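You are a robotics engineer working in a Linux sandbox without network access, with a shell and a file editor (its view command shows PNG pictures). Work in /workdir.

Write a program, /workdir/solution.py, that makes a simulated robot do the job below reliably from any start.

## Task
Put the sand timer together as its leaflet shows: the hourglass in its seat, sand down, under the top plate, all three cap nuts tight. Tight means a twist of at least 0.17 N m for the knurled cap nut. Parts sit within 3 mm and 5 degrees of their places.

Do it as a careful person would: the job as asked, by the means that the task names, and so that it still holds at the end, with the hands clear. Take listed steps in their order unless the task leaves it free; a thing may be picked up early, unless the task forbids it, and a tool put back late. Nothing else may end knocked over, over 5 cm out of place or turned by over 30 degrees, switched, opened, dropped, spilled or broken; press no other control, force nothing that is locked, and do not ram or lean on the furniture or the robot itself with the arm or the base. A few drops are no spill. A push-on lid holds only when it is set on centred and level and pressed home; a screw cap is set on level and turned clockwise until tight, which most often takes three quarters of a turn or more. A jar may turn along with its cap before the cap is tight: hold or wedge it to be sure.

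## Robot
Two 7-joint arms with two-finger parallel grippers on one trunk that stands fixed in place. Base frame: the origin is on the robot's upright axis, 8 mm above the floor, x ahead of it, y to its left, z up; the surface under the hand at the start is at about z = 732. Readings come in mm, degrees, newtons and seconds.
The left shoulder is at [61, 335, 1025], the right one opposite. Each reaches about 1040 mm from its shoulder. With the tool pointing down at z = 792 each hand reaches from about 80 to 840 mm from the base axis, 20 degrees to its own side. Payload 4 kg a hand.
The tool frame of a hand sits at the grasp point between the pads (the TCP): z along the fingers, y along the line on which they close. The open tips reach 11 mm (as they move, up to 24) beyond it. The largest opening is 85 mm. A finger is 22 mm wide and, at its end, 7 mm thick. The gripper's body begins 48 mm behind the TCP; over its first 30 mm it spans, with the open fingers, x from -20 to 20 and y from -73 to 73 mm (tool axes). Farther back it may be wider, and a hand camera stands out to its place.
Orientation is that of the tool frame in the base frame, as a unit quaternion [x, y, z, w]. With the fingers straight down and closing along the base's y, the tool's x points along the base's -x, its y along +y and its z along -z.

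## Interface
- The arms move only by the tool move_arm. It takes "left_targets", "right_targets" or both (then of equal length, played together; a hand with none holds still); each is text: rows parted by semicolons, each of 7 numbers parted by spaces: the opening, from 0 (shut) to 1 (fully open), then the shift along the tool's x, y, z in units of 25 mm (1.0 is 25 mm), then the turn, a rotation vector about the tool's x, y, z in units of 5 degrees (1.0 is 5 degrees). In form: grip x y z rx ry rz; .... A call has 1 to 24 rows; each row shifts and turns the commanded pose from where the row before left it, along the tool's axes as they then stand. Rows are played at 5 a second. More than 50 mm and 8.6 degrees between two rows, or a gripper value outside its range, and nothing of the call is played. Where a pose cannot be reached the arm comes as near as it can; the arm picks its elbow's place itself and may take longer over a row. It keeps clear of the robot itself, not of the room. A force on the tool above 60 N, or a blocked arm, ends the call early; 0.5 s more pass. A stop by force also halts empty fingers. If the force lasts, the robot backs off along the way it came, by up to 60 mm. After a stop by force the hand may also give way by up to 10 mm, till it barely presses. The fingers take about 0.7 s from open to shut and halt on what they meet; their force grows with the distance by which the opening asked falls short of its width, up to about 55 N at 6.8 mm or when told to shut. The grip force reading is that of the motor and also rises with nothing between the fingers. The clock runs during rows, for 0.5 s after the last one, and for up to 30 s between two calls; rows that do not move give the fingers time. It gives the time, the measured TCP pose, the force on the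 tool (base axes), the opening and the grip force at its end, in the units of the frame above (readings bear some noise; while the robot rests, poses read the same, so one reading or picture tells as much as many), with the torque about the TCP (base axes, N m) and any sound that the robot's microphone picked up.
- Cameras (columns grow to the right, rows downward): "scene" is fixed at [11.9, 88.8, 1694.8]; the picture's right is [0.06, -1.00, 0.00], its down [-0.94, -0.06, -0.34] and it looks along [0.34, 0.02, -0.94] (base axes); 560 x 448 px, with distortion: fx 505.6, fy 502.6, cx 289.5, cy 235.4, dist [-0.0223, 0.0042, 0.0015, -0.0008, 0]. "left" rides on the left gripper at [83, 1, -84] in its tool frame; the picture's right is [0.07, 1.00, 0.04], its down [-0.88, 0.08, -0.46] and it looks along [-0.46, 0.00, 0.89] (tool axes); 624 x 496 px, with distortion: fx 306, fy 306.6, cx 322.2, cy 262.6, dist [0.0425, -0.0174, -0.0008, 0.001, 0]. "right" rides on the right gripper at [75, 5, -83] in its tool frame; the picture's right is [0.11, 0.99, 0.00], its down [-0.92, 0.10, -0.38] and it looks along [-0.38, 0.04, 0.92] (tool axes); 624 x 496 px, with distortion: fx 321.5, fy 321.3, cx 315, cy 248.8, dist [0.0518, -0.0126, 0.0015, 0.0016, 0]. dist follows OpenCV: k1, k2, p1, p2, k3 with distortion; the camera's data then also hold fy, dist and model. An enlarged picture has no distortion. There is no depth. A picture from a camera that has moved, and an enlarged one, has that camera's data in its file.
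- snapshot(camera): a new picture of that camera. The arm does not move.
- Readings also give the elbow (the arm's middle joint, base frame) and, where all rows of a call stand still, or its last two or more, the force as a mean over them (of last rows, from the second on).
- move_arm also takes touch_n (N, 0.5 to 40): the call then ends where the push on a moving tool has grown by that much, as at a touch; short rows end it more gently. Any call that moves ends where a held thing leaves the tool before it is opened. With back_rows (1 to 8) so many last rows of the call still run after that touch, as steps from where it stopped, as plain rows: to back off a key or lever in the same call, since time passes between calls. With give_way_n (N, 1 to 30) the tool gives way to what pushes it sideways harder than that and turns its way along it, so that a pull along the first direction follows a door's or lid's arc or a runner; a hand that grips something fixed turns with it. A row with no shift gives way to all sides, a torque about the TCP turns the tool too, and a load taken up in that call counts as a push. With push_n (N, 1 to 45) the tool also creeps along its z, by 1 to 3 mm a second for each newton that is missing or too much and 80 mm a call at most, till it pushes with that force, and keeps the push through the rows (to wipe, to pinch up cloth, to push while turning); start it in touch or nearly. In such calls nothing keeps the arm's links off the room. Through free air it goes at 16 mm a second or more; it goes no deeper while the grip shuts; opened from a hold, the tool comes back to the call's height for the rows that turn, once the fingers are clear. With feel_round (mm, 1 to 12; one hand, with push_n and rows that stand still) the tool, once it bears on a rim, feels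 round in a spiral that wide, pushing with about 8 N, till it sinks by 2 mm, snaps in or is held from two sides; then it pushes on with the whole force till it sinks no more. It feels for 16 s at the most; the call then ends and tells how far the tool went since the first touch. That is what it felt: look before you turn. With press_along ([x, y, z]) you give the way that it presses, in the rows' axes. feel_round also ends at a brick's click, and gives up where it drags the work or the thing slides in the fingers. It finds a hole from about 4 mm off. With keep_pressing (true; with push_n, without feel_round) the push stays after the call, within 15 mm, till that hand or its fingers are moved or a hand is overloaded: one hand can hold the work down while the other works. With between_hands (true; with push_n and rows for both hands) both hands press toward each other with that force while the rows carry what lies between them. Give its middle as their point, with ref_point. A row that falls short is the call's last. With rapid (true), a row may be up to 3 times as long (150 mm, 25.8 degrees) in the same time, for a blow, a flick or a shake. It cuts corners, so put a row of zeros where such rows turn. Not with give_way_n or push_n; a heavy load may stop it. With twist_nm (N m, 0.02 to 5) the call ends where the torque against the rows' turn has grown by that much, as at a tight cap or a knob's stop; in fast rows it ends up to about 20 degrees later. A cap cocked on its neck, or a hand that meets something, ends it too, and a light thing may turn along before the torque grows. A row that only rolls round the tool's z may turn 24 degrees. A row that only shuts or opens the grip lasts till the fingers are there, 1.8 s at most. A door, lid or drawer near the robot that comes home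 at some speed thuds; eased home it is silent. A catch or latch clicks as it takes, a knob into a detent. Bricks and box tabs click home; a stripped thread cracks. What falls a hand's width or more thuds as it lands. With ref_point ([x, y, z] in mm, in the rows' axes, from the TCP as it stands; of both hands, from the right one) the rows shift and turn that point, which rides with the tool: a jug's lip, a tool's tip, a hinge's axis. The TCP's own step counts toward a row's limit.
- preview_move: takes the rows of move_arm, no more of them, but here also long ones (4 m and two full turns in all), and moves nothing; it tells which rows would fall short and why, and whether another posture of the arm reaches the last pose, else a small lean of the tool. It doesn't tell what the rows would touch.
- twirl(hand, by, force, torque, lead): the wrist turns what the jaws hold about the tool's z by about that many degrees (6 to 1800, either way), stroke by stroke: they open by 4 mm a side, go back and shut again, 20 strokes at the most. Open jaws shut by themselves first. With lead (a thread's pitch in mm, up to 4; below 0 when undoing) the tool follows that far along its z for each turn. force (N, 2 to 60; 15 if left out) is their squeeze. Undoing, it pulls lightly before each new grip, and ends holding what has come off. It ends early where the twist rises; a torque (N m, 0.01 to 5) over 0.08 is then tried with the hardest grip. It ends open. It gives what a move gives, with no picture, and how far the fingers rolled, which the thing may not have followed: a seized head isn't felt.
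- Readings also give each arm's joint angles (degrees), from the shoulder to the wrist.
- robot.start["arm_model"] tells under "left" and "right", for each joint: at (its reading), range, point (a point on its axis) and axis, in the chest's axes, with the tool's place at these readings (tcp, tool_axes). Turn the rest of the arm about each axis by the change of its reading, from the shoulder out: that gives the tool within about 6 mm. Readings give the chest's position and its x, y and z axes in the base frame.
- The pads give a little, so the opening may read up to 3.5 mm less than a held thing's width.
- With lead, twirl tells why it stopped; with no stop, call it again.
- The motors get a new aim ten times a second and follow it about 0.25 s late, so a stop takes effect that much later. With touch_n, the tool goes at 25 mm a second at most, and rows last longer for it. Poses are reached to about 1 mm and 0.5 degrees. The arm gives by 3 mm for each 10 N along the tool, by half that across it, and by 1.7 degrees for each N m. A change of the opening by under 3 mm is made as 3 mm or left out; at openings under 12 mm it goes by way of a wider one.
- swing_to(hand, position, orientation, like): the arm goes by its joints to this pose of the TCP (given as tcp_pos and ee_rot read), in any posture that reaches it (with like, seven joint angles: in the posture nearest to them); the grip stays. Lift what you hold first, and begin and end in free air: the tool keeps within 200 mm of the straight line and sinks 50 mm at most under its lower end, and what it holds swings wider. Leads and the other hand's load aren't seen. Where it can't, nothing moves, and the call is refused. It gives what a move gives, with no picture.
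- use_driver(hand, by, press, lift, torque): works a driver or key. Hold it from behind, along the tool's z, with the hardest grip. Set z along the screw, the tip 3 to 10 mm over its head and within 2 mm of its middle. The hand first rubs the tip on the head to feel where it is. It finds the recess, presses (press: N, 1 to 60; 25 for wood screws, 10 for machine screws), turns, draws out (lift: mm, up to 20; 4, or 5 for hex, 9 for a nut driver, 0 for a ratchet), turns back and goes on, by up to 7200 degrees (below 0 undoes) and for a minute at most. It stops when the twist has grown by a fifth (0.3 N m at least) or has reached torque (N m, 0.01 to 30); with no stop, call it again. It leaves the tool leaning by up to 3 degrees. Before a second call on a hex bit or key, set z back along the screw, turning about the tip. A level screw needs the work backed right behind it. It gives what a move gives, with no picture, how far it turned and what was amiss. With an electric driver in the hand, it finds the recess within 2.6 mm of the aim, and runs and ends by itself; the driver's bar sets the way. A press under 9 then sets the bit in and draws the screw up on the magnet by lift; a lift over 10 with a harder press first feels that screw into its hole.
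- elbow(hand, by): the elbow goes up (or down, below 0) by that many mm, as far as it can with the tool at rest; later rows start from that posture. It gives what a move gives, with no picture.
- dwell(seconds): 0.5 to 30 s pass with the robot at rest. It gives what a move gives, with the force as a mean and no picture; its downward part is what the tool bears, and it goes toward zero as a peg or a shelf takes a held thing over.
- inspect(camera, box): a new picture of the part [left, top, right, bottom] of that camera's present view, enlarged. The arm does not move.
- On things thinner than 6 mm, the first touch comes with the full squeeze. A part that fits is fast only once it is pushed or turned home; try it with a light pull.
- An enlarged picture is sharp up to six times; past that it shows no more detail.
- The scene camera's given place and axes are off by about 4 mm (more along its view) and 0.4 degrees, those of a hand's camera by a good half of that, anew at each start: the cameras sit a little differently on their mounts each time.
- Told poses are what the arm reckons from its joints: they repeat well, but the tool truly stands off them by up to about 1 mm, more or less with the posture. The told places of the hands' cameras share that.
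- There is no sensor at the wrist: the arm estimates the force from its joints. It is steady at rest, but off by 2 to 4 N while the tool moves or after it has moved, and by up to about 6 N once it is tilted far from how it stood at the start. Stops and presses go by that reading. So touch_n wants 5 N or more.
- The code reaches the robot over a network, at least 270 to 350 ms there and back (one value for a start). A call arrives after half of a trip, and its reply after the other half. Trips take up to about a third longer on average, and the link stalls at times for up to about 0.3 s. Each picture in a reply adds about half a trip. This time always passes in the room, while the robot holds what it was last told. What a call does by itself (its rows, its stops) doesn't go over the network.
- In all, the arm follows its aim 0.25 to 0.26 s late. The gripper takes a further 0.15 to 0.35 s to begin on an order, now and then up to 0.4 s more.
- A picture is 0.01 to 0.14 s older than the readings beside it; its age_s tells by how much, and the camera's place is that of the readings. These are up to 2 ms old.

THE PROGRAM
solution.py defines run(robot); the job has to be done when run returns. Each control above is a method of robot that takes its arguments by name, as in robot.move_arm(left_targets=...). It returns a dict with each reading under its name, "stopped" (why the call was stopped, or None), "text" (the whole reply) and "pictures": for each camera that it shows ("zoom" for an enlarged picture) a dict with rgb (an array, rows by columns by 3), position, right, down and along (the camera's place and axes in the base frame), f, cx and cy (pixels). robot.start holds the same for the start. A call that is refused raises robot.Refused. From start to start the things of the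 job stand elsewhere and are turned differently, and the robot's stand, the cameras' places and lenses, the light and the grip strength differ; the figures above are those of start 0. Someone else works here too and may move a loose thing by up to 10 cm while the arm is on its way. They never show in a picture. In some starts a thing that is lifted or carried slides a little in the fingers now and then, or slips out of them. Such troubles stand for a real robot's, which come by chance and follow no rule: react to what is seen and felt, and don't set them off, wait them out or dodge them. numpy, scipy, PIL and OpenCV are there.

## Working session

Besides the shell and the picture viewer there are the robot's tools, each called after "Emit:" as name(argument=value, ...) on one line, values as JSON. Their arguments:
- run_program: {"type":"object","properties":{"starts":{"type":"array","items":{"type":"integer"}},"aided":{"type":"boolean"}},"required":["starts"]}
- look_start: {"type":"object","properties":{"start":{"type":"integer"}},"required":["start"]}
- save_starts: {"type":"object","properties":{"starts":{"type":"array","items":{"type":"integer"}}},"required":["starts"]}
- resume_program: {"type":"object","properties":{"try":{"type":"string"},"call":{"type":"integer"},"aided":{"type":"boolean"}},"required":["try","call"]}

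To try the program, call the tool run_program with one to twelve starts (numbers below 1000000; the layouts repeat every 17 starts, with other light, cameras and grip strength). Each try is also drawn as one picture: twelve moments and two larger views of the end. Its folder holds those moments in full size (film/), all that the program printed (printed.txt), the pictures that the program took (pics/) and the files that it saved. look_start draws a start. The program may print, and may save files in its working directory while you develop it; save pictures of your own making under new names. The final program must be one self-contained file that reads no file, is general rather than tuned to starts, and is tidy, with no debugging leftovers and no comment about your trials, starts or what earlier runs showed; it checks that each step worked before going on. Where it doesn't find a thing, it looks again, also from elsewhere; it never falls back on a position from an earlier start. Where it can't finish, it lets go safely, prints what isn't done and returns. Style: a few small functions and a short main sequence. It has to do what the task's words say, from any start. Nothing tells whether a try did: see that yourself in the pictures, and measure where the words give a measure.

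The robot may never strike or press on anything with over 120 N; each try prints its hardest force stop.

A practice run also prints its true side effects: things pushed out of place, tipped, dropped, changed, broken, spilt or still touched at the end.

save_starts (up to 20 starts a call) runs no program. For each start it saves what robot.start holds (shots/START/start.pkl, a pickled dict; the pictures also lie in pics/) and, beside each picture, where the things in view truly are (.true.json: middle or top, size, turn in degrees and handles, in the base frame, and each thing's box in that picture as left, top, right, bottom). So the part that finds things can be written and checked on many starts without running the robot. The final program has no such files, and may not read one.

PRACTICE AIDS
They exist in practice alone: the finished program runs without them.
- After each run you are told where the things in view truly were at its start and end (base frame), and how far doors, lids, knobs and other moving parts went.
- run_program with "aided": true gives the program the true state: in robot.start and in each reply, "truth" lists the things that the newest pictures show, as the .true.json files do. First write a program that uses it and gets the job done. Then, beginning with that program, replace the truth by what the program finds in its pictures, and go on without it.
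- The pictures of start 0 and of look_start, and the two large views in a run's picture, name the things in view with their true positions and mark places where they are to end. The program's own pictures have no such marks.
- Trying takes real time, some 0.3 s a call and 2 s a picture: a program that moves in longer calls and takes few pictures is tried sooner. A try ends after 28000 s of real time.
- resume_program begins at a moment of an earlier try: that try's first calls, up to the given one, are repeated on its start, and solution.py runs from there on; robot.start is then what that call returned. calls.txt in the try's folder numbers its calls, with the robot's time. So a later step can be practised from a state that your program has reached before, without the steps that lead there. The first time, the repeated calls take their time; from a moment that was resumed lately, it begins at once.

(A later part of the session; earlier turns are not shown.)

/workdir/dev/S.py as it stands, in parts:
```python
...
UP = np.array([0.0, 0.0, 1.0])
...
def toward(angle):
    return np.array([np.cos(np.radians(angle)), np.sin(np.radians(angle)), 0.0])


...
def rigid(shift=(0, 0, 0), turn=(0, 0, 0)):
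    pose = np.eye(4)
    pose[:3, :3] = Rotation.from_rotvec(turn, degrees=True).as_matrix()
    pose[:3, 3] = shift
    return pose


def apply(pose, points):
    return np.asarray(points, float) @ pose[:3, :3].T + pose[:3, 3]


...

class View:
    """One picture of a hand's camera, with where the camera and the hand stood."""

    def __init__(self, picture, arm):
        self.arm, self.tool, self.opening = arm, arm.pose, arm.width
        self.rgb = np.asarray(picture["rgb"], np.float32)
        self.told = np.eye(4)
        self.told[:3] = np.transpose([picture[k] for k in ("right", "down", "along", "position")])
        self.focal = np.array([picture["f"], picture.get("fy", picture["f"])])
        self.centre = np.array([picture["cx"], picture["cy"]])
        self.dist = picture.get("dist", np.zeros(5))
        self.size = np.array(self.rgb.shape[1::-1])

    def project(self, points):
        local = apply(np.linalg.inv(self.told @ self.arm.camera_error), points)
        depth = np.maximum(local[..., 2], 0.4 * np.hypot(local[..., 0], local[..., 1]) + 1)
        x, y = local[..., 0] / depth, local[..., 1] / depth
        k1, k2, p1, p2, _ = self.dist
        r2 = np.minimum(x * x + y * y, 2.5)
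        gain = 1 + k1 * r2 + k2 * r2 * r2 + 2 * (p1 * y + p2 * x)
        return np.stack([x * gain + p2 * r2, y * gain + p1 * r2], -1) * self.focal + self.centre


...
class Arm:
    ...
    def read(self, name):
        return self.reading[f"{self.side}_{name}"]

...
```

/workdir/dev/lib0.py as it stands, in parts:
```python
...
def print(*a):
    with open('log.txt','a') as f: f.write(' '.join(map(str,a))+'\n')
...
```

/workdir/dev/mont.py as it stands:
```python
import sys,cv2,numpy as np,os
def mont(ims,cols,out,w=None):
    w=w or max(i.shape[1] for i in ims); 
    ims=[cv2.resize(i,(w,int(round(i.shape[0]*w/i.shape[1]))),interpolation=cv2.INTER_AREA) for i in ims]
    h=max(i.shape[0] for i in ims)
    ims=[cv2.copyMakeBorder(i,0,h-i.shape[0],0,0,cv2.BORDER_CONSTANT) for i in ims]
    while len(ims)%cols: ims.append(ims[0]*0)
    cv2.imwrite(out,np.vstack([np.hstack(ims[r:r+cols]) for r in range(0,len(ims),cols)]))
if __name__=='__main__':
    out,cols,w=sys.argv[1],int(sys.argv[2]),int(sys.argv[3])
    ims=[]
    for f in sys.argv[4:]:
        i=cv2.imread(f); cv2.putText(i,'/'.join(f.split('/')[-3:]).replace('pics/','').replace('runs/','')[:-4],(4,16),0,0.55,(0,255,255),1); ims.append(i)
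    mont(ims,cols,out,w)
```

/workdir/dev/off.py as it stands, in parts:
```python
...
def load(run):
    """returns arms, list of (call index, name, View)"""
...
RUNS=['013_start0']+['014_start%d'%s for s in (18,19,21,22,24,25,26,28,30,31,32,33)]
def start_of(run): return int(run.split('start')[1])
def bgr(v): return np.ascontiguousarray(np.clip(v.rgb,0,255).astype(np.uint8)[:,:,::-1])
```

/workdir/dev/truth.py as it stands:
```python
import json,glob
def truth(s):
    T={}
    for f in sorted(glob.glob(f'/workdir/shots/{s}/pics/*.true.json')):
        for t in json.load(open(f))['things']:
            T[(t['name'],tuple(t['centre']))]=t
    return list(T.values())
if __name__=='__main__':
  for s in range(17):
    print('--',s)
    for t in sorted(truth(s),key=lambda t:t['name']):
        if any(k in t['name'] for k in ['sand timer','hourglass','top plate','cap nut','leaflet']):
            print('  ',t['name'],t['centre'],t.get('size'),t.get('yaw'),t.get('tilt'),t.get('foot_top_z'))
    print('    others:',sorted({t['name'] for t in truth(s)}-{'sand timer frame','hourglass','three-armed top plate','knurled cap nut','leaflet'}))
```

View /workdir/dev/a.png

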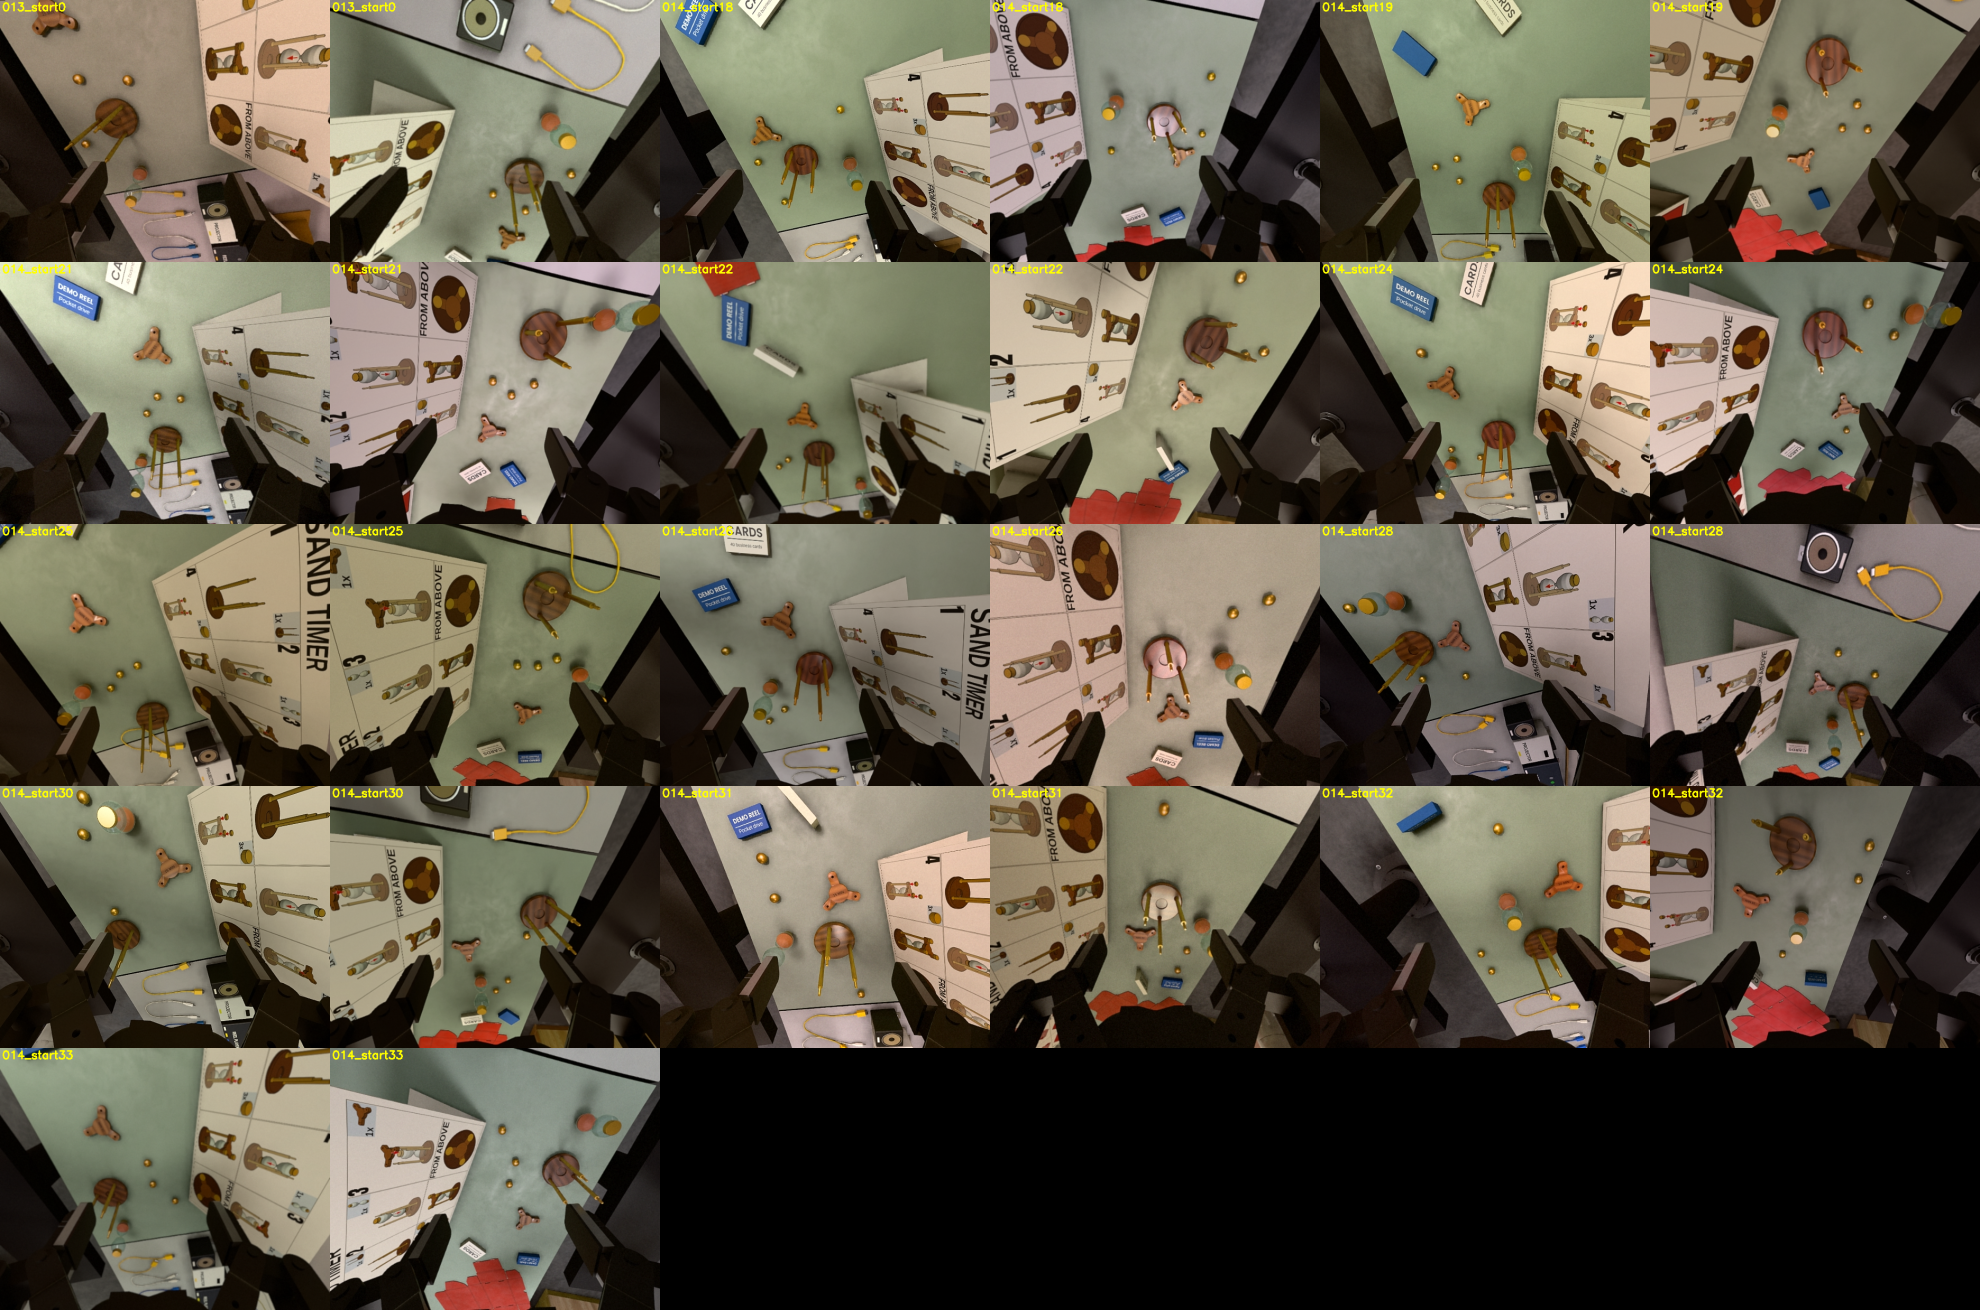

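```bash
cd /workdir/dev && cat > t2.py <<'EOF'
from off import *
from S import *
import matplotlib; matplotlib.use('Agg'); import matplotlib.pyplot as plt
EOF
python3 t2.py; cat > t2.py <<'EOF'
from off import *
from S import *
import collections
D=collections.defaultdict(list)
def samp(v,P):
    uv=v.project(np.array(P)); ok=(uv>2).all(-1)&(uv<v.size-3).all(-1)&((uv[:,1]<290)|((abs(uv[:,0]-300)<70)&(uv[:,1]<420)))
    uv=np.round(uv[ok]).astype(int); return v.rgb[uv[:,1],uv[:,0]]
for r in RUNS:
    arms,V=load(r); T=truth(start_of(r)); fr=[t for t in T if 'frame' in t['name']]
    if not fr: T=truth(start_of(r)%17); fr=[t for t in T if 'frame' in t['name']]
    fr=fr[0]; z0=fr['foot_top_z'][0]; s=(fr['foot_top_z'][1]-z0)/158.5
    G=np.array([(x,y,z0) for x in range(300,540,10) for y in range(-240,260,10)],float)
    for a in arms.values():
        W=[v for v in V[:8] if v.arm is a]
        tab=np.median(np.vstack([samp(v,G) for v in W]),0)
        print(r,a.side,tab,[np.round(np.median(samp(v,G),0)/tab,2).tolist() for v in W], np.round(np.median(V[-1].rgb.reshape(-1,3),0)/tab,2) if V[-1].arm is a else '')
        for v in W:
            D['table']+=list(samp(v,G[::37])/tab)
            for t in T:
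                c=np.array([*t['centre'][:2],z0]); n=t['name']
                ring=lambda r,z:[c+r*toward(k)+UP*z for k in range(0,360,45)]
                if 'frame' in n:
                    D['base']+=list(samp(v,ring(25,16))/tab); D['post']+=list(samp(v,[c+40.2*s*toward(t['yaw']+90+k)+UP*z for k in(0,120,240) for z in (50,90,120)])/tab)
                elif 'nut' in n: D['nut']+=list(samp(v,ring(4,10))/tab)
                elif 'plate' in n: D['plate']+=list(samp(v,ring(9,12))/tab)
                elif 'hourglass' in n: D['sand']+=list(samp(v,ring(7,28))/tab); D['cap']+=list(samp(v,ring(5,126*s))/tab)
for k,c in D.items():
    c=np.array(c); R,G,B=c.T; Sg=c.sum(1)+0.3
    pc=lambda x:np.round(np.percentile(x,[5,25,50,75,95]),2)
    print(k,'R-G',pc((R-G)/Sg),'G-B',pc((G-B)/Sg),'R-B',pc((R-B)/Sg),'lum',pc(c.mean(1)))
EOF
python3 t2.py
```

```text
013_start0 left [134. 119.  99.] [[0.8999999761581421, 0.8899999856948853, 0.8799999952316284], [1.0700000524520874, 1.0700000524520874, 1.0800000429153442], [0.9900000095367432, 0.9800000190734863, 0.9900000095367432], [1.0700000524520874, 1.0800000429153442, 1.0800000429153442]] [1.11 1.18 1.3 ]
013_start0 right [148. 153. 128.] [[1.0499999523162842, 1.0299999713897705, 1.0199999809265137], [0.9800000190734863, 0.9900000095367432, 0.9900000095367432], [0.9700000286102295, 0.9700000286102295, 0.9599999785423279], [1.0299999713897705, 1.0299999713897705, 1.0499999523162842]] 
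014_start18 left [130. 139. 106.] [[0.9100000262260437, 0.8999999761581421, 0.9100000262260437], [1.100000023841858, 1.0800000429153442, 1.090000033378601], [1.0800000429153442, 1.0700000524520874, 1.0800000429153442], [1.0499999523162842, 1.0399999618530273, 1.059999942779541]] 
014_start18 right [148. 151. 137.] [[0.9900000095367432, 0.9900000095367432, 0.9900000095367432], [1.0099999904632568, 1.0099999904632568, 1.0099999904632568], [0.9900000095367432, 0.9900000095367432, 0.9900000095367432], [1.0499999523162842, 1.0499999523162842, 1.059999942779541]] [0.86 0.92 0.9 ]
014_start19 left [123. 132. 100.] [[0.9200000166893005, 0.9300000071525574, 0.9200000166893005], [1.1200000047683716, 1.1399999856948853, 1.1399999856948853], [1.0299999713897705, 1.0399999618530273, 1.0399999618530273], [0.9700000286102295, 0.9700000286102295, 0.9700000286102295]] 
014_start19 right [126. 124. 101.] [[1.0299999713897705, 1.0299999713897705, 1.0399999618530273], [0.9900000095367432, 0.9900000095367432, 0.9900000095367432], [1.0199999809265137, 1.0199999809265137, 1.0199999809265137], [0.8999999761581421, 0.8999999761581421, 0.8899999856948853]] [0.86 0.9  0.88]
014_start21 left [149. 154. 129.] [[0.9800000190734863, 0.9800000190734863, 0.9800000190734863], [0.9399999976158142, 0.9300000071525574, 0.9399999976158142], [1.0499999523162842, 1.0499999523162842, 1.0499999523162842], [0.9900000095367432, 0.9900000095367432, 0.9800000190734863]] 
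014_start21 right [169. 164. 148.] [[1.0199999809265137, 1.0199999809265137, 1.0199999809265137], [0.9599999785423279, 0.9599999785423279, 0.9599999785423279], [1.0299999713897705, 1.0299999713897705, 1.0299999713897705], [1.0099999904632568, 0.9800000190734863, 0.9900000095367432]] [0.93 0.96 0.86]
014_start22 left [128.  134.  104.5] [[1.0499999523162842, 1.059999942779541, 1.0499999523162842], [1.0199999809265137, 1.0099999904632568, 1.0199999809265137], [0.9200000166893005, 0.9100000262260437, 0.9200000166893005], [1.0099999904632568, 1.0099999904632568, 1.0]] 
014_start22 right [163. 160. 128.] [[1.0199999809265137, 1.0199999809265137, 1.0199999809265137], [1.0299999713897705, 1.0299999713897705, 1.0299999713897705], [0.9800000190734863, 0.9800000190734863, 0.9800000190734863], [0.9800000190734863, 0.9800000190734863, 0.9800000190734863]] [0.83 0.83 0.81]
014_start24 left [134. 141. 111.] [[0.949999988079071, 0.949999988079071, 0.9300000071525574], [1.090000033378601, 1.059999942779541, 1.059999942779541], [0.9700000286102295, 0.9599999785423279, 0.9599999785423279], [1.090000033378601, 1.090000033378601, 1.0800000429153442]] 
014_start24 right [121. 126. 109.] [[0.949999988079071, 0.9599999785423279, 0.949999988079071], [1.0199999809265137, 1.0299999713897705, 1.0399999618530273], [1.0399999618530273, 1.0499999523162842, 1.0499999523162842], [1.1200000047683716, 1.1200000047683716, 1.1399999856948853]] [0.93 1.04 0.99]
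014_start25 left [109. 109.  80.] [[0.8600000143051147, 0.8600000143051147, 0.8399999737739563], [1.0499999523162842, 1.0299999713897705, 1.0399999618530273], [1.059999942779541, 1.059999942779541, 1.059999942779541], [1.059999942779541, 1.0700000524520874, 1.0800000429153442]] 
014_start25 right [119. 122.  90.] [[0.9900000095367432, 1.0, 0.9900000095367432], [0.9900000095367432, 0.9800000190734863, 0.9800000190734863], [1.0, 1.0, 1.0], [1.059999942779541, 1.059999942779541, 1.0800000429153442]] [0.92 0.93 0.87]
014_start26 left [127. 127. 110.] [[1.090000033378601, 1.090000033378601, 1.0700000524520874], [1.0700000524520874, 1.0700000524520874, 1.0800000429153442], [0.8899999856948853, 0.8899999856948853, 0.8799999952316284], [1.0399999618530273, 1.0499999523162842, 1.0499999523162842]] 
014_start26 right [167. 150. 131.] [[0.9599999785423279, 0.9700000286102295, 0.9700000286102295], [1.0, 1.0099999904632568, 1.0099999904632568], [1.0399999618530273, 1.0399999618530273, 1.0399999618530273], [0.9800000190734863, 0.9800000190734863, 0.9900000095367432]] [0.83 0.89 0.85]
014_start28 left [94. 94. 85.] [[0.9100000262260437, 0.8999999761581421, 0.8700000047683716], [1.0399999618530273, 1.0099999904632568, 1.0099999904632568], [1.0199999809265137, 1.0199999809265137, 1.0199999809265137], [1.059999942779541, 1.0499999523162842, 1.059999942779541]] [1.06 1.09 1.04]
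014_start28 right [110. 108.  96.] [[0.9800000190734863, 0.9700000286102295, 0.9599999785423279], [1.0700000524520874, 1.0800000429153442, 1.0800000429153442], [0.9900000095367432, 1.0, 1.0], [0.9700000286102295, 0.9700000286102295, 0.9800000190734863]] 
014_start30 left [111. 115.  92.] [[0.8999999761581421, 0.8999999761581421, 0.8799999952316284], [1.1399999856948853, 1.1399999856948853, 1.149999976158142], [1.0099999904632568, 1.0199999809265137, 1.0199999809265137], [1.0, 1.0, 1.0]] 
014_start30 right [116. 122.  96.] [[1.0, 1.0, 1.0], [1.059999942779541, 1.0700000524520874, 1.0800000429153442], [0.9800000190734863, 0.9900000095367432, 0.9800000190734863], [0.9599999785423279, 0.9800000190734863, 0.9800000190734863]] [0.91 0.82 0.83]
014_start31 left [147. 138. 121.] [[0.8500000238418579, 0.8500000238418579, 0.8299999833106995], [1.0299999713897705, 1.0199999809265137, 1.0199999809265137], [1.0700000524520874, 1.0700000524520874, 1.0700000524520874], [0.9399999976158142, 0.9399999976158142, 0.9399999976158142]] 
014_start31 right [133. 130. 104.] [[0.9800000190734863, 0.9800000190734863, 0.9599999785423279], [1.0199999809265137, 1.0199999809265137, 1.0099999904632568], [1.0499999523162842, 1.0299999713897705, 1.0299999713897705], [1.0299999713897705, 1.0299999713897705, 1.0299999713897705]] [0.84 0.88 0.9 ]
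014_start32 left [123. 123. 101.] [[0.5, 0.46000000834465027, 0.550000011920929], [0.9700000286102295, 0.9700000286102295, 0.949999988079071], [1.0199999809265137, 1.0399999618530273, 1.0199999809265137], [1.0700000524520874, 1.0800000429153442, 1.0700000524520874]] 
014_start32 right [117. 115. 102.] [[1.0399999618530273, 1.0399999618530273, 1.0499999523162842], [0.8899999856948853, 0.8899999856948853, 0.8899999856948853], [1.0099999904632568, 1.0099999904632568, 1.0099999904632568], [1.0800000429153442, 1.0700000524520874, 1.090000033378601]] [0.98 1.01 0.87]
014_start33 left [112. 121.  99.] [[0.8899999856948853, 0.8999999761581421, 0.8899999856948853], [1.0499999523162842, 1.059999942779541, 1.059999942779541], [0.9700000286102295, 0.9700000286102295, 0.9800000190734863], [1.1200000047683716, 1.1399999856948853, 1.1399999856948853]] 
014_start33 right [137. 147. 135.] [[0.9900000095367432, 0.9900000095367432, 0.9900000095367432], [1.0199999809265137, 1.0199999809265137, 1.0099999904632568], [1.0, 1.0, 1.0], [1.0, 0.9900000095367432, 1.0]] [0.87 0.9  0.81]
table R-G [-0.01 -0.   -0.    0.    0.15] G-B [-0.03 -0.    0.    0.01  0.12] R-B [-0.01 -0.01 -0.    0.01  0.28] lum [0.38 0.85 1.   1.08 1.24]
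base R-G [0.05 0.11 0.15 0.2  0.26] G-B [-0.03  0.02  0.09  0.15  0.26] R-B [0.02 0.14 0.27 0.34 0.43] lum [0.32 0.4  0.48 0.64 1.24]
post R-G [0.06 0.09 0.12 0.15 0.21] G-B [0.16 0.22 0.26 0.29 0.33] R-B [0.26 0.33 0.39 0.44 0.49] lum [0.33 0.41 0.47 0.52 0.63]
sand R-G [0.08 0.18 0.21 0.24 0.29] G-B [0.03 0.07 0.1  0.14 0.19] R-B [0.12 0.26 0.31 0.37 0.47] lum [0.48 0.61 0.7  0.81 1.04]
cap R-G [0.04 0.09 0.11 0.13 0.16] G-B [0.01 0.15 0.22 0.31 0.35] R-B [0.06 0.25 0.34 0.44 0.5 ] lum [0.52 0.74 0.97 1.24 1.73]
plate R-G [0.1  0.14 0.17 0.19 0.24] G-B [0.02 0.06 0.09 0.13 0.19] R-B [0.13 0.21 0.27 0.32 0.42] lum [0.42 0.59 0.74 0.86 1.08]
nut R-G [0.06 0.09 0.11 0.14 0.17] G-B [0.05 0.11 0.18 0.25 0.33] R-B [0.11 0.21 0.29 0.39 0.48] lum [0.53 0.71 0.97 1.26 1.64]Traceback (most recent call last):
  File "/workdir/dev/t2.py", line 3, in <module>
    import matplotlib; matplotlib.use('Agg'); import matplotlib.pyplot as plt
    ^^^^^^^^^^^^^^^^^
ModuleNotFoundError: No module named 'matplotlib'
```

```bash
cd /workdir && ls runs/005_start3/pics runs/006_start3/pics runs/007_start3/pics | grep png | tr '\n' ' ' && python3 dev/mont.py dev/a.png 5 390 $(ls runs/00[567]_start3/pics/*.png | grep -v 000_ | head -25)
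```

```text
000_left.png 000_right.png 000_scene.png 008_right.png 009_zoom.png 012_scene.png 013_zoom.png 014_right.png 015_zoom.png 017_right.png 018_zoom.png 025_scene.png 026_zoom.png 029_right.png 030_zoom.png 031_scene.png 034_scene.png 040_right.png 041_zoom.png 044_right.png 045_zoom.png 047_right.png 048_zoom.png 053_left.png 054_zoom.png 058_right.png 059_zoom.png 060_left.png 061_zoom.png 063_right.png 064_zoom.png 065_left.png 067_zoom.png 068_scene.png 070_scene.png 080_left.png 082_zoom.png 083_scene.png 086_right.png 087_zoom.png 088_left.png 090_zoom.png 094_right.png 095_zoom.png 098_right.png 099_zoom.png 105_right.png 106_zoom.png 107_left.png 108_zoom.png 111_left.png 112_zoom.png 113_scene.png 116_scene.png 119_scene.png 122_scene.png 123_left.png 124_zoom.png 
```

View /workdir/dev/a.png

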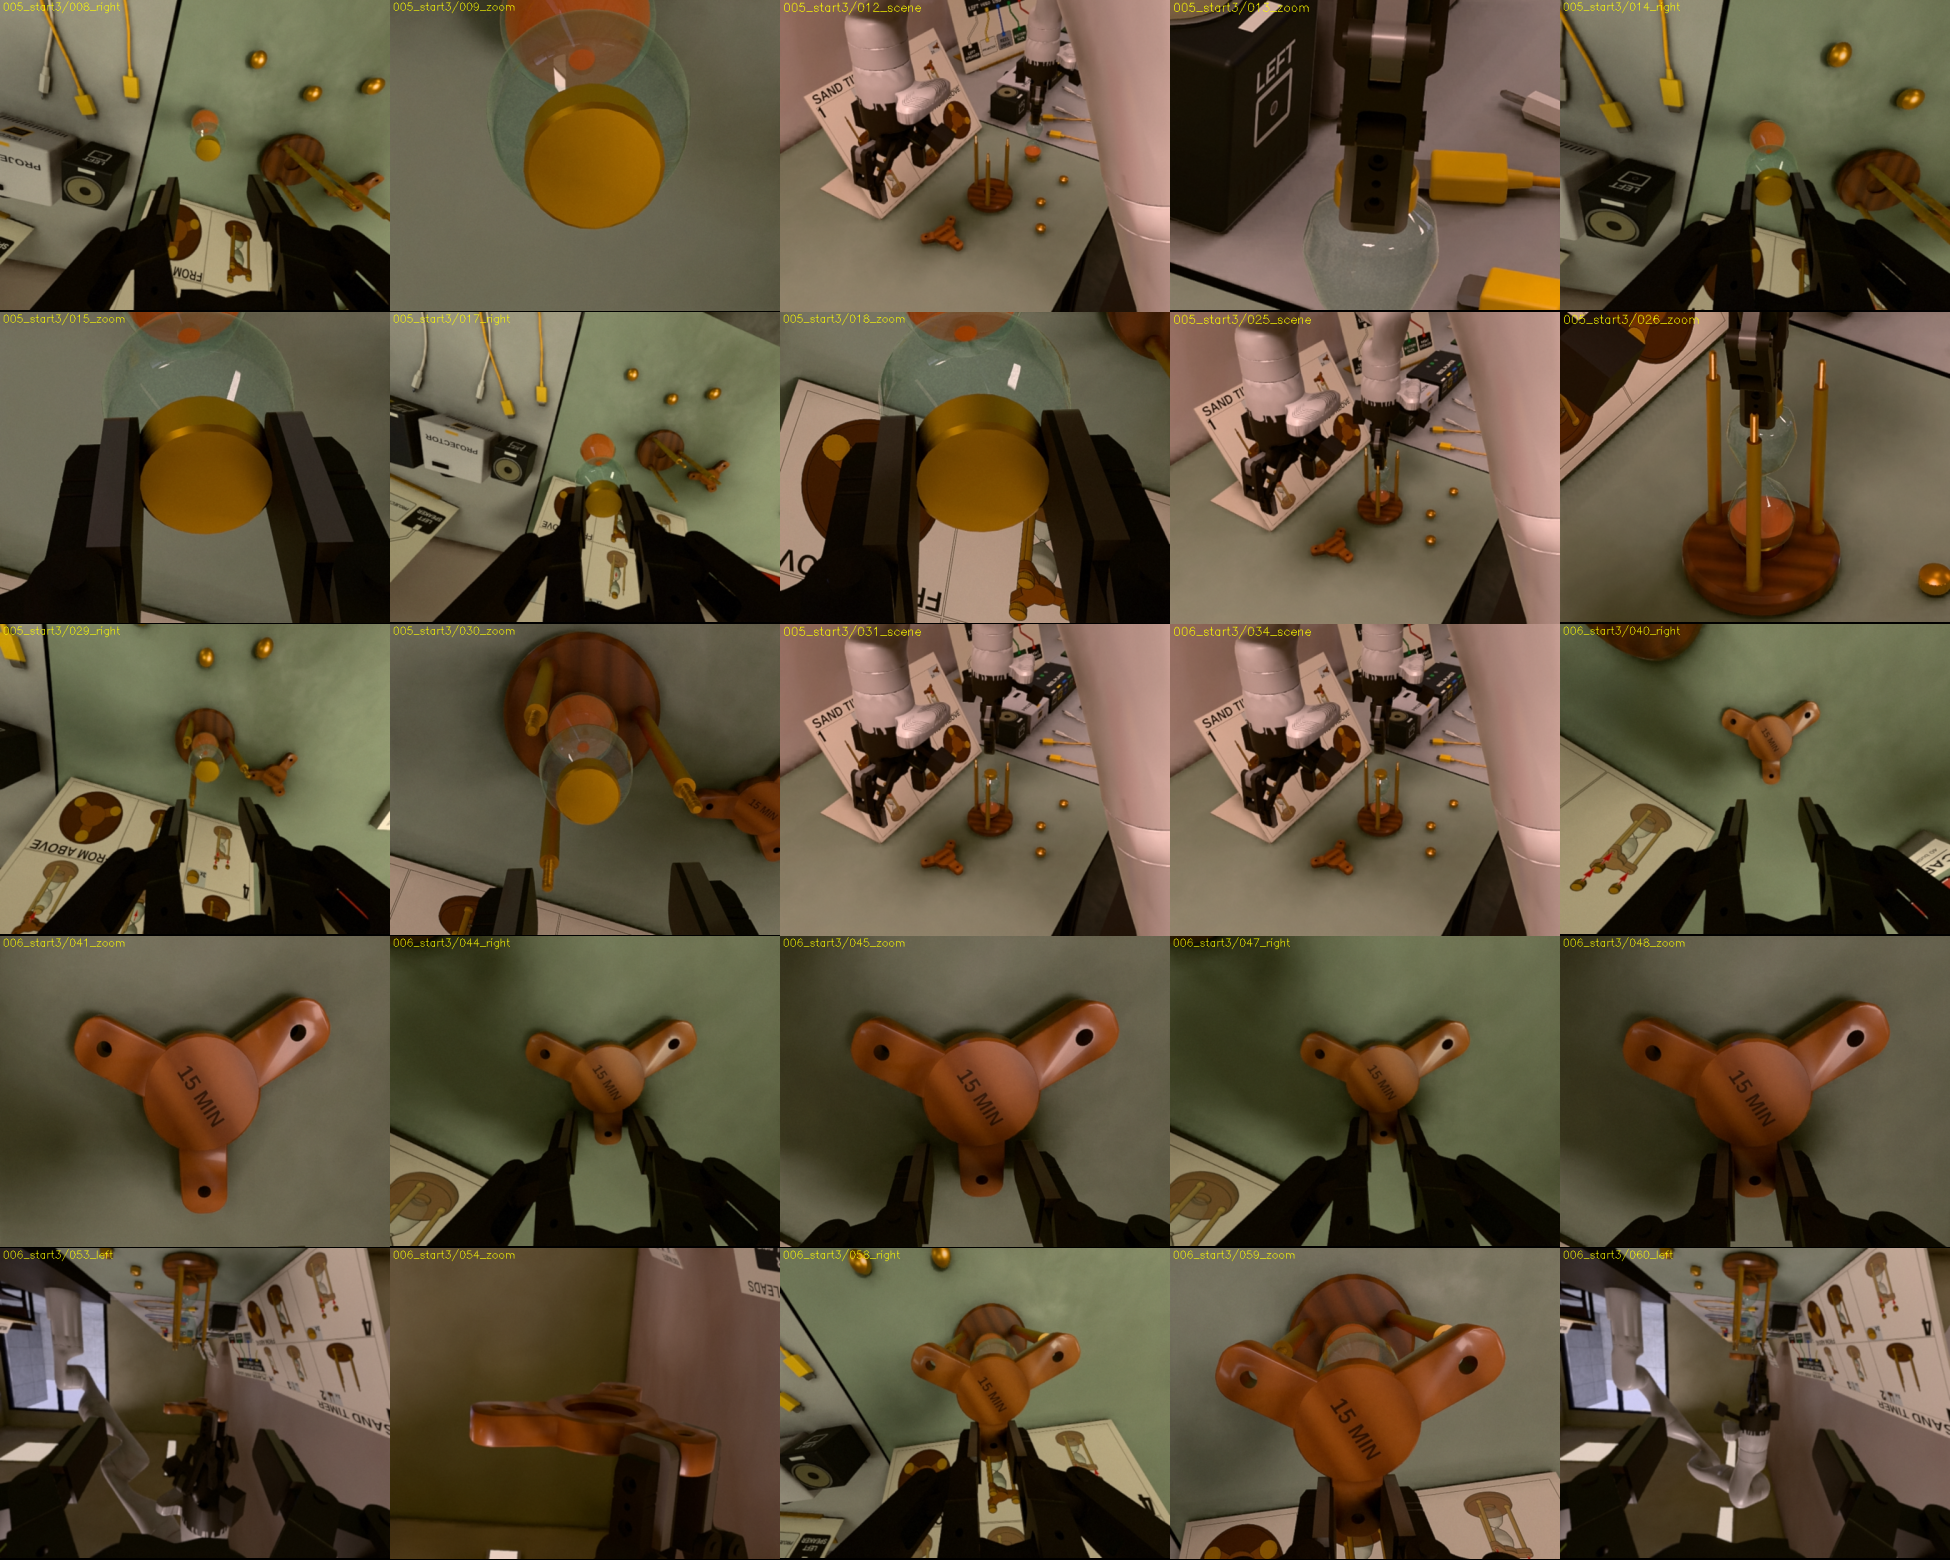

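```bash
cd /workdir/dev && cat > p1_models.py <<'EOF'


# ---------------------------------------------------------------- models

def lathe(*profile, at=(0, 0)):
    """A convex solid as its level circles (x, y, z, radius), from pairs of height and radius."""
    return [(at[0], at[1], z, radius) for z, radius in profile]


def plate_arm(angle):
    corners = [r * toward(angle) + side * toward(angle + 90) for r, side in
               ((20, 3.2), (20, -3.2), (43.3, 3.2), (43.3, -3.2), (43.9, 0))]
    return [circle for at in corners for circle in lathe((0, 6.5), (11, 6.5), (12.6, 5), at=at)]


def outline(piece, count=48):
    ring = np.array([toward(angle) for angle in np.arange(count) * 360 / count])
    return np.vstack([(x, y, z) + radius * ring for x, y, z, radius in piece])


# The kit at scale 1. Each part's origin is the middle of its underside.
POST_ANGLES = (0, 120, 240)
POSTS = [40.2 * toward(angle) for angle in POST_ANGLES]
SEAT, SHOULDER, PLATE_TOP, STUD_TIP = 12.0, 139.0, 151.6, 158.5
SHAPES = {
    "frame": [lathe((2, 53.2), (14, 53.2), (17, 50.5))]
    + [lathe((17, 4.7), (SHOULDER, 4.7), at=post) for post in POSTS]
    + [lathe((SHOULDER, 2.25), (STUD_TIP, 2.25), at=post) for post in POSTS],
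    "hourglass": [lathe((119, 13.2), (128.5, 13.2), (130, 12)), lathe((0, 13.2), (11, 13.2)),
                  lathe((11, 12), (22, 18), (30, 19), (36, 18))],
    "plate": [lathe((0, 22), (11.5, 22), (12.6, 21))] + [plate_arm(angle) for angle in POST_ANGLES],
    "nut": [lathe((0, 6.7), (3.5, 10.3), (12.5, 10.3), (15, 6), (16.3, 0.1))],
}
GLASS = [lathe((11, 13), (30, 22), (45, 17), (65, 3)), lathe((65, 3), (85, 17), (100, 22), (119, 13))]
OUTLINES = {kind: [outline(piece) for piece in pieces] for kind, pieces in SHAPES.items()}


@dataclass(eq=False)
class Part:
    kind: str
    local: np.ndarray       # its pose on its carrier, or in the base frame if it has none
    scale: float = 1.0
    carrier: object = None  # the arm that holds it, or the frame that it sits on

    @property
    def pose(self):
        return self.carrier.pose @ self.local if self.carrier else self.local

    @property
    def place(self):
        return self.pose[:3, 3]

    def at(self, points):
        return apply(self.pose, self.scale * np.asarray(points))

    def hand_to(self, carrier):
        self.local = np.linalg.inv(carrier.pose) @ self.pose if carrier else self.pose
        self.carrier = carrier


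def hand_boxes(opening):
    """The hand as boxes (middle, half size) in the tool frame: fingers first, then body and camera."""
    gap = opening / 2
    fingers = [((0, side * (gap + y), z), half) for side in (1, -1) for y, z, half in
               ((3.8, 2.5, (11, 3.8, 21)), (6.5, -3, (11, 6.5, 15)), (15, -32, (19, 15, 14)))]
    return np.array(fingers + [((0, 0, -65), (20, 68, 20)), ((0, 0, -170), (38, 38, 95)),
                               ((24, 0, -103), (79, 20, 25)), ((58, 0, -155), (22, 48, 20)),
                               ((0, 0, -310), (55, 55, 55))])
EOF
python3 - <<'EOF'
s=open('p2_view.py').read()
s=s.replace('''        self.rgb = np.asarray(picture["rgb"], np.float32)
''','''        self.rgb = np.asarray(picture["rgb"], np.float32)
        self.colour = self.rgb / table_colour(self.rgb)
        self.excess = self.colour @ np.float32([1, -0.5, -0.5])
        self.warmth = self.excess / (self.colour.sum(-1) + 0.3)
''')
s=s.replace('''class View:''','''def table_colour(rgb):
    """The table is the greenest of the large, lit surfaces."""
    pixels = rgb[::4, ::4].reshape(-1, 3)
    lit = pixels[pixels.min(1) >= 0.5 * np.percentile(pixels.min(1), 85)] + 1
    tint = lit[:, 1] / lit[:, 0]
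    return np.median(lit[tint >= np.percentile(tint, 60)], 0)


class View:''')
s+='''
    def sample(self, image, pixels):
        """The image at these pixels; nan outside."""
        return map_coordinates(image, [pixels[..., 1], pixels[..., 0]], np.float32, order=1, cval=np.nan)

    def pixels_per_mm(self, point):
        return self.focal[0] / np.linalg.norm(point - self.told[:3, 3])

    def cover(self, parts):
        """1 where the picture shows the hand or one of these parts."""
        corners = np.array(list(itertools.product((-1, 1), repeat=3)))
        clouds = [apply(self.tool, middle + corners * (half + 1)) for middle, half in hand_boxes(self.opening)[:7]]
        clouds += [part.at(cloud) for part in parts for cloud in OUTLINES[part.kind]]
        mask = np.zeros(self.warmth.shape, np.uint8)
        for cloud in clouds:
            cv2.fillConvexPoly(mask, cv2.convexHull(self.project(cloud).round().astype(np.int32)), 1)
        return mask
'''
open('p2_view.py','w').write(s)
EOF
cat > p3_vision.py <<'EOF'


# ---------------------------------------------------------------- measuring

def silhouette(part, view):
    """Evenly spaced model points on the outlines of a part's pieces, with their normals in the picture."""
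    spacing = max(3.0, 1.2 * view.pixels_per_mm(part.place))
    points, normals = [], []
    for cloud in OUTLINES[part.kind]:
        pixels = view.project(part.at(cloud))
        hull = cv2.convexHull(pixels.astype(np.float32), returnPoints=False)[:, 0]
        hull = np.append(hull, hull[0])
        edges = np.diff(pixels[hull], axis=0)
        lengths = np.linalg.norm(edges, axis=1) + 1e-9
        ends = np.append(0, np.cumsum(lengths))
        marks = np.arange(0, ends[-1], spacing)
        points.append(np.transpose([np.interp(marks, ends, axis) for axis in cloud[hull].T]))
        normals.append((edges[:, ::-1] * (1, -1) / lengths[:, None])[np.searchsorted(ends, marks, "right") - 1])
    return np.vstack(points), np.vstack(normals)


def match_edges(part, view, cover, reach):
    """Pair the free stretches of a part's outline with warm-to-plain edges within `reach` mm."""
    points, normals = silhouette(part, view)
    pixels, zoom = view.project(part.at(points)), view.pixels_per_mm(part.place)
    free = sum(view.sample(cover, pixels + out * normals) for out in (2.5, 3 + 1.5 * zoom)) == 0
    points, normals, pixels = points[free], normals[free], pixels[free]
    span = max(2.5, reach * zoom)
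    steps = np.arange(-span - 5, span + 5, 0.5)
    lines = pixels[:, None] + steps[:, None] * normals[:, None]
    slope = -gaussian_filter1d(view.sample(view.excess, lines), 2, order=1)
    warmth = uniform_filter1d(np.nan_to_num(view.sample(view.warmth, lines)), 5)
    inner, outer = np.roll(warmth, 6, 1), np.roll(warmth, -8, 1)
    valid = (abs(steps) <= span) & (outer < 0.07) & (inner > outer + 0.03)
    best = np.argmax(np.nan_to_num(slope) * valid * (2 - (steps / span) ** 2), 1)
    found = valid[np.arange(len(best)), best]
    return points, normals, pixels + steps[best, None] * normals, found, max(0.8, 0.3 * zoom)


def adjust(change, slack, parts, views, scene, reach):
    """Find the change, of about `slack` in size, that lays the parts' outlines on the pictures' edges.

    Gives the share of the outline that then has an edge under it.
    """
    def misfit(amount):
        change(amount * slack)
        return np.concatenate([((view.project(part.at(points)) - edges) * normals).sum(1) / tolerance
                               for part, view, points, normals, edges, _, tolerance in pairs])

    amount, unit = np.zeros(len(slack)), np.eye(len(slack))
    for radius in np.geomspace(reach, 1.2, 6):
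        covers = [view.cover(scene) for view in views]
        pairs = [(part, view, *match_edges(part, view, cover, radius))
                 for part in parts for view, cover in zip(views, covers)]
        found = np.concatenate([pair[5] for pair in pairs])
        error, step = misfit(amount), np.zeros(len(slack))
        slopes = np.transpose([misfit(amount + 0.001 * nudge) - error for nudge in unit]) / 0.001
        for softness in (radius, radius, radius / 2, radius / 2, 1, 1):
            weight = 0.1 * found / (1 + ((error + slopes @ step) / max(softness, 1)) ** 2)
            step = -np.linalg.solve(slopes.T * weight @ slopes + unit, slopes.T * weight @ error + amount)
        amount += step
        error = misfit(amount)
    return np.sum(found & (abs(error) < 2.5)) / max(len(error), 12)


def moved(pose, change):
    return pose @ rigid(change[:3], change[3:6])


def fit(part, views, scene, slack, reach):
    """Refine a part's pose; `slack` is the doubt in its three shifts and three turns."""
    def change(by):
        part.local = moved(before, by)

    before = part.local
    return adjust(change, slack, [part] + [other for other in scene if other.carrier is part], views, scene, reach)


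def calibrate(frame, views, reach):
    """Refine the frame's pose and size together with how the cameras sit on the hands."""
    def change(by):
        frame.local, frame.scale = moved(pose, by), scale + by[6]
        for arm, error, part in zip(arms, errors, by[7:].reshape(-1, 6)):
            arm.camera_error = moved(error, part)

    arms = list({view.arm.side: view.arm for view in views}.values())
    pose, scale, errors = frame.local, frame.scale, [arm.camera_error for arm in arms]
    slack = (10, 10, 10, 0, 0, 10, 0.05) + (1.5, 1.5, 2.5, 0.2, 0.2, 0.2) * len(arms)
    return adjust(change, slack, [frame], views, [frame], reach)


# ---------------------------------------------------------------- searching the table

CELL = 2.5
GRID = np.stack(np.meshgrid(np.arange(150, 950, CELL), np.arange(-500, 500, CELL), 0, indexing="ij"), -1)[:, :, 0]


def layer(views, z):
    """How surely each cell of the grid holds something warm at this height: most views have to agree."""
    seen = np.sort([view.sample(view.solid, view.project(GRID + UP * z)) for view in views], 0)
    count = np.isfinite(seen).sum(0)
    return np.nan_to_num(np.take_along_axis(seen, count[None] // 4, 0)[0]) * (count > 1)
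EOF
cat > t3.py <<'EOF'
from off import *
from S import *
import time
ims=[]
for r in [RUNS[i] for i in (0,4,6,11)]:
    arms,V=load(r); T=truth(start_of(r))+truth(start_of(r)%17); fr=[t for t in T if 'frame' in t['name']][0]; z0=fr['foot_top_z'][0]
    W=V[:8]
    for v in W: v.solid=np.where(v.cover([]),np.nan,np.clip((v.warmth-0.04)/0.08,0,1))
    t=time.time()
    L=[layer(W,z0+h) for h in (8,28,124,60,90,160)]
    print(time.time()-t)
    for k in (0,3): ims.append((np.dstack(L[k:k+3])[::-1,::-1]*255).astype(np.uint8))
    v=W[6]; im=bgr(v); im[v.cover([])>0]//=2; im[...,0][v.cover([])>0]+=60; ims.append(im)
    ims.append(cv2.cvtColor((np.nan_to_num(v.solid,nan=0.3)*255).astype(np.uint8),cv2.COLOR_GRAY2BGR))
mont(ims,4,'a.png',480)
EOF
python3 t3.py
```

```text
0.5326991081237793
0.3817627429962158
0.3817563056945801
0.3773307800292969
```

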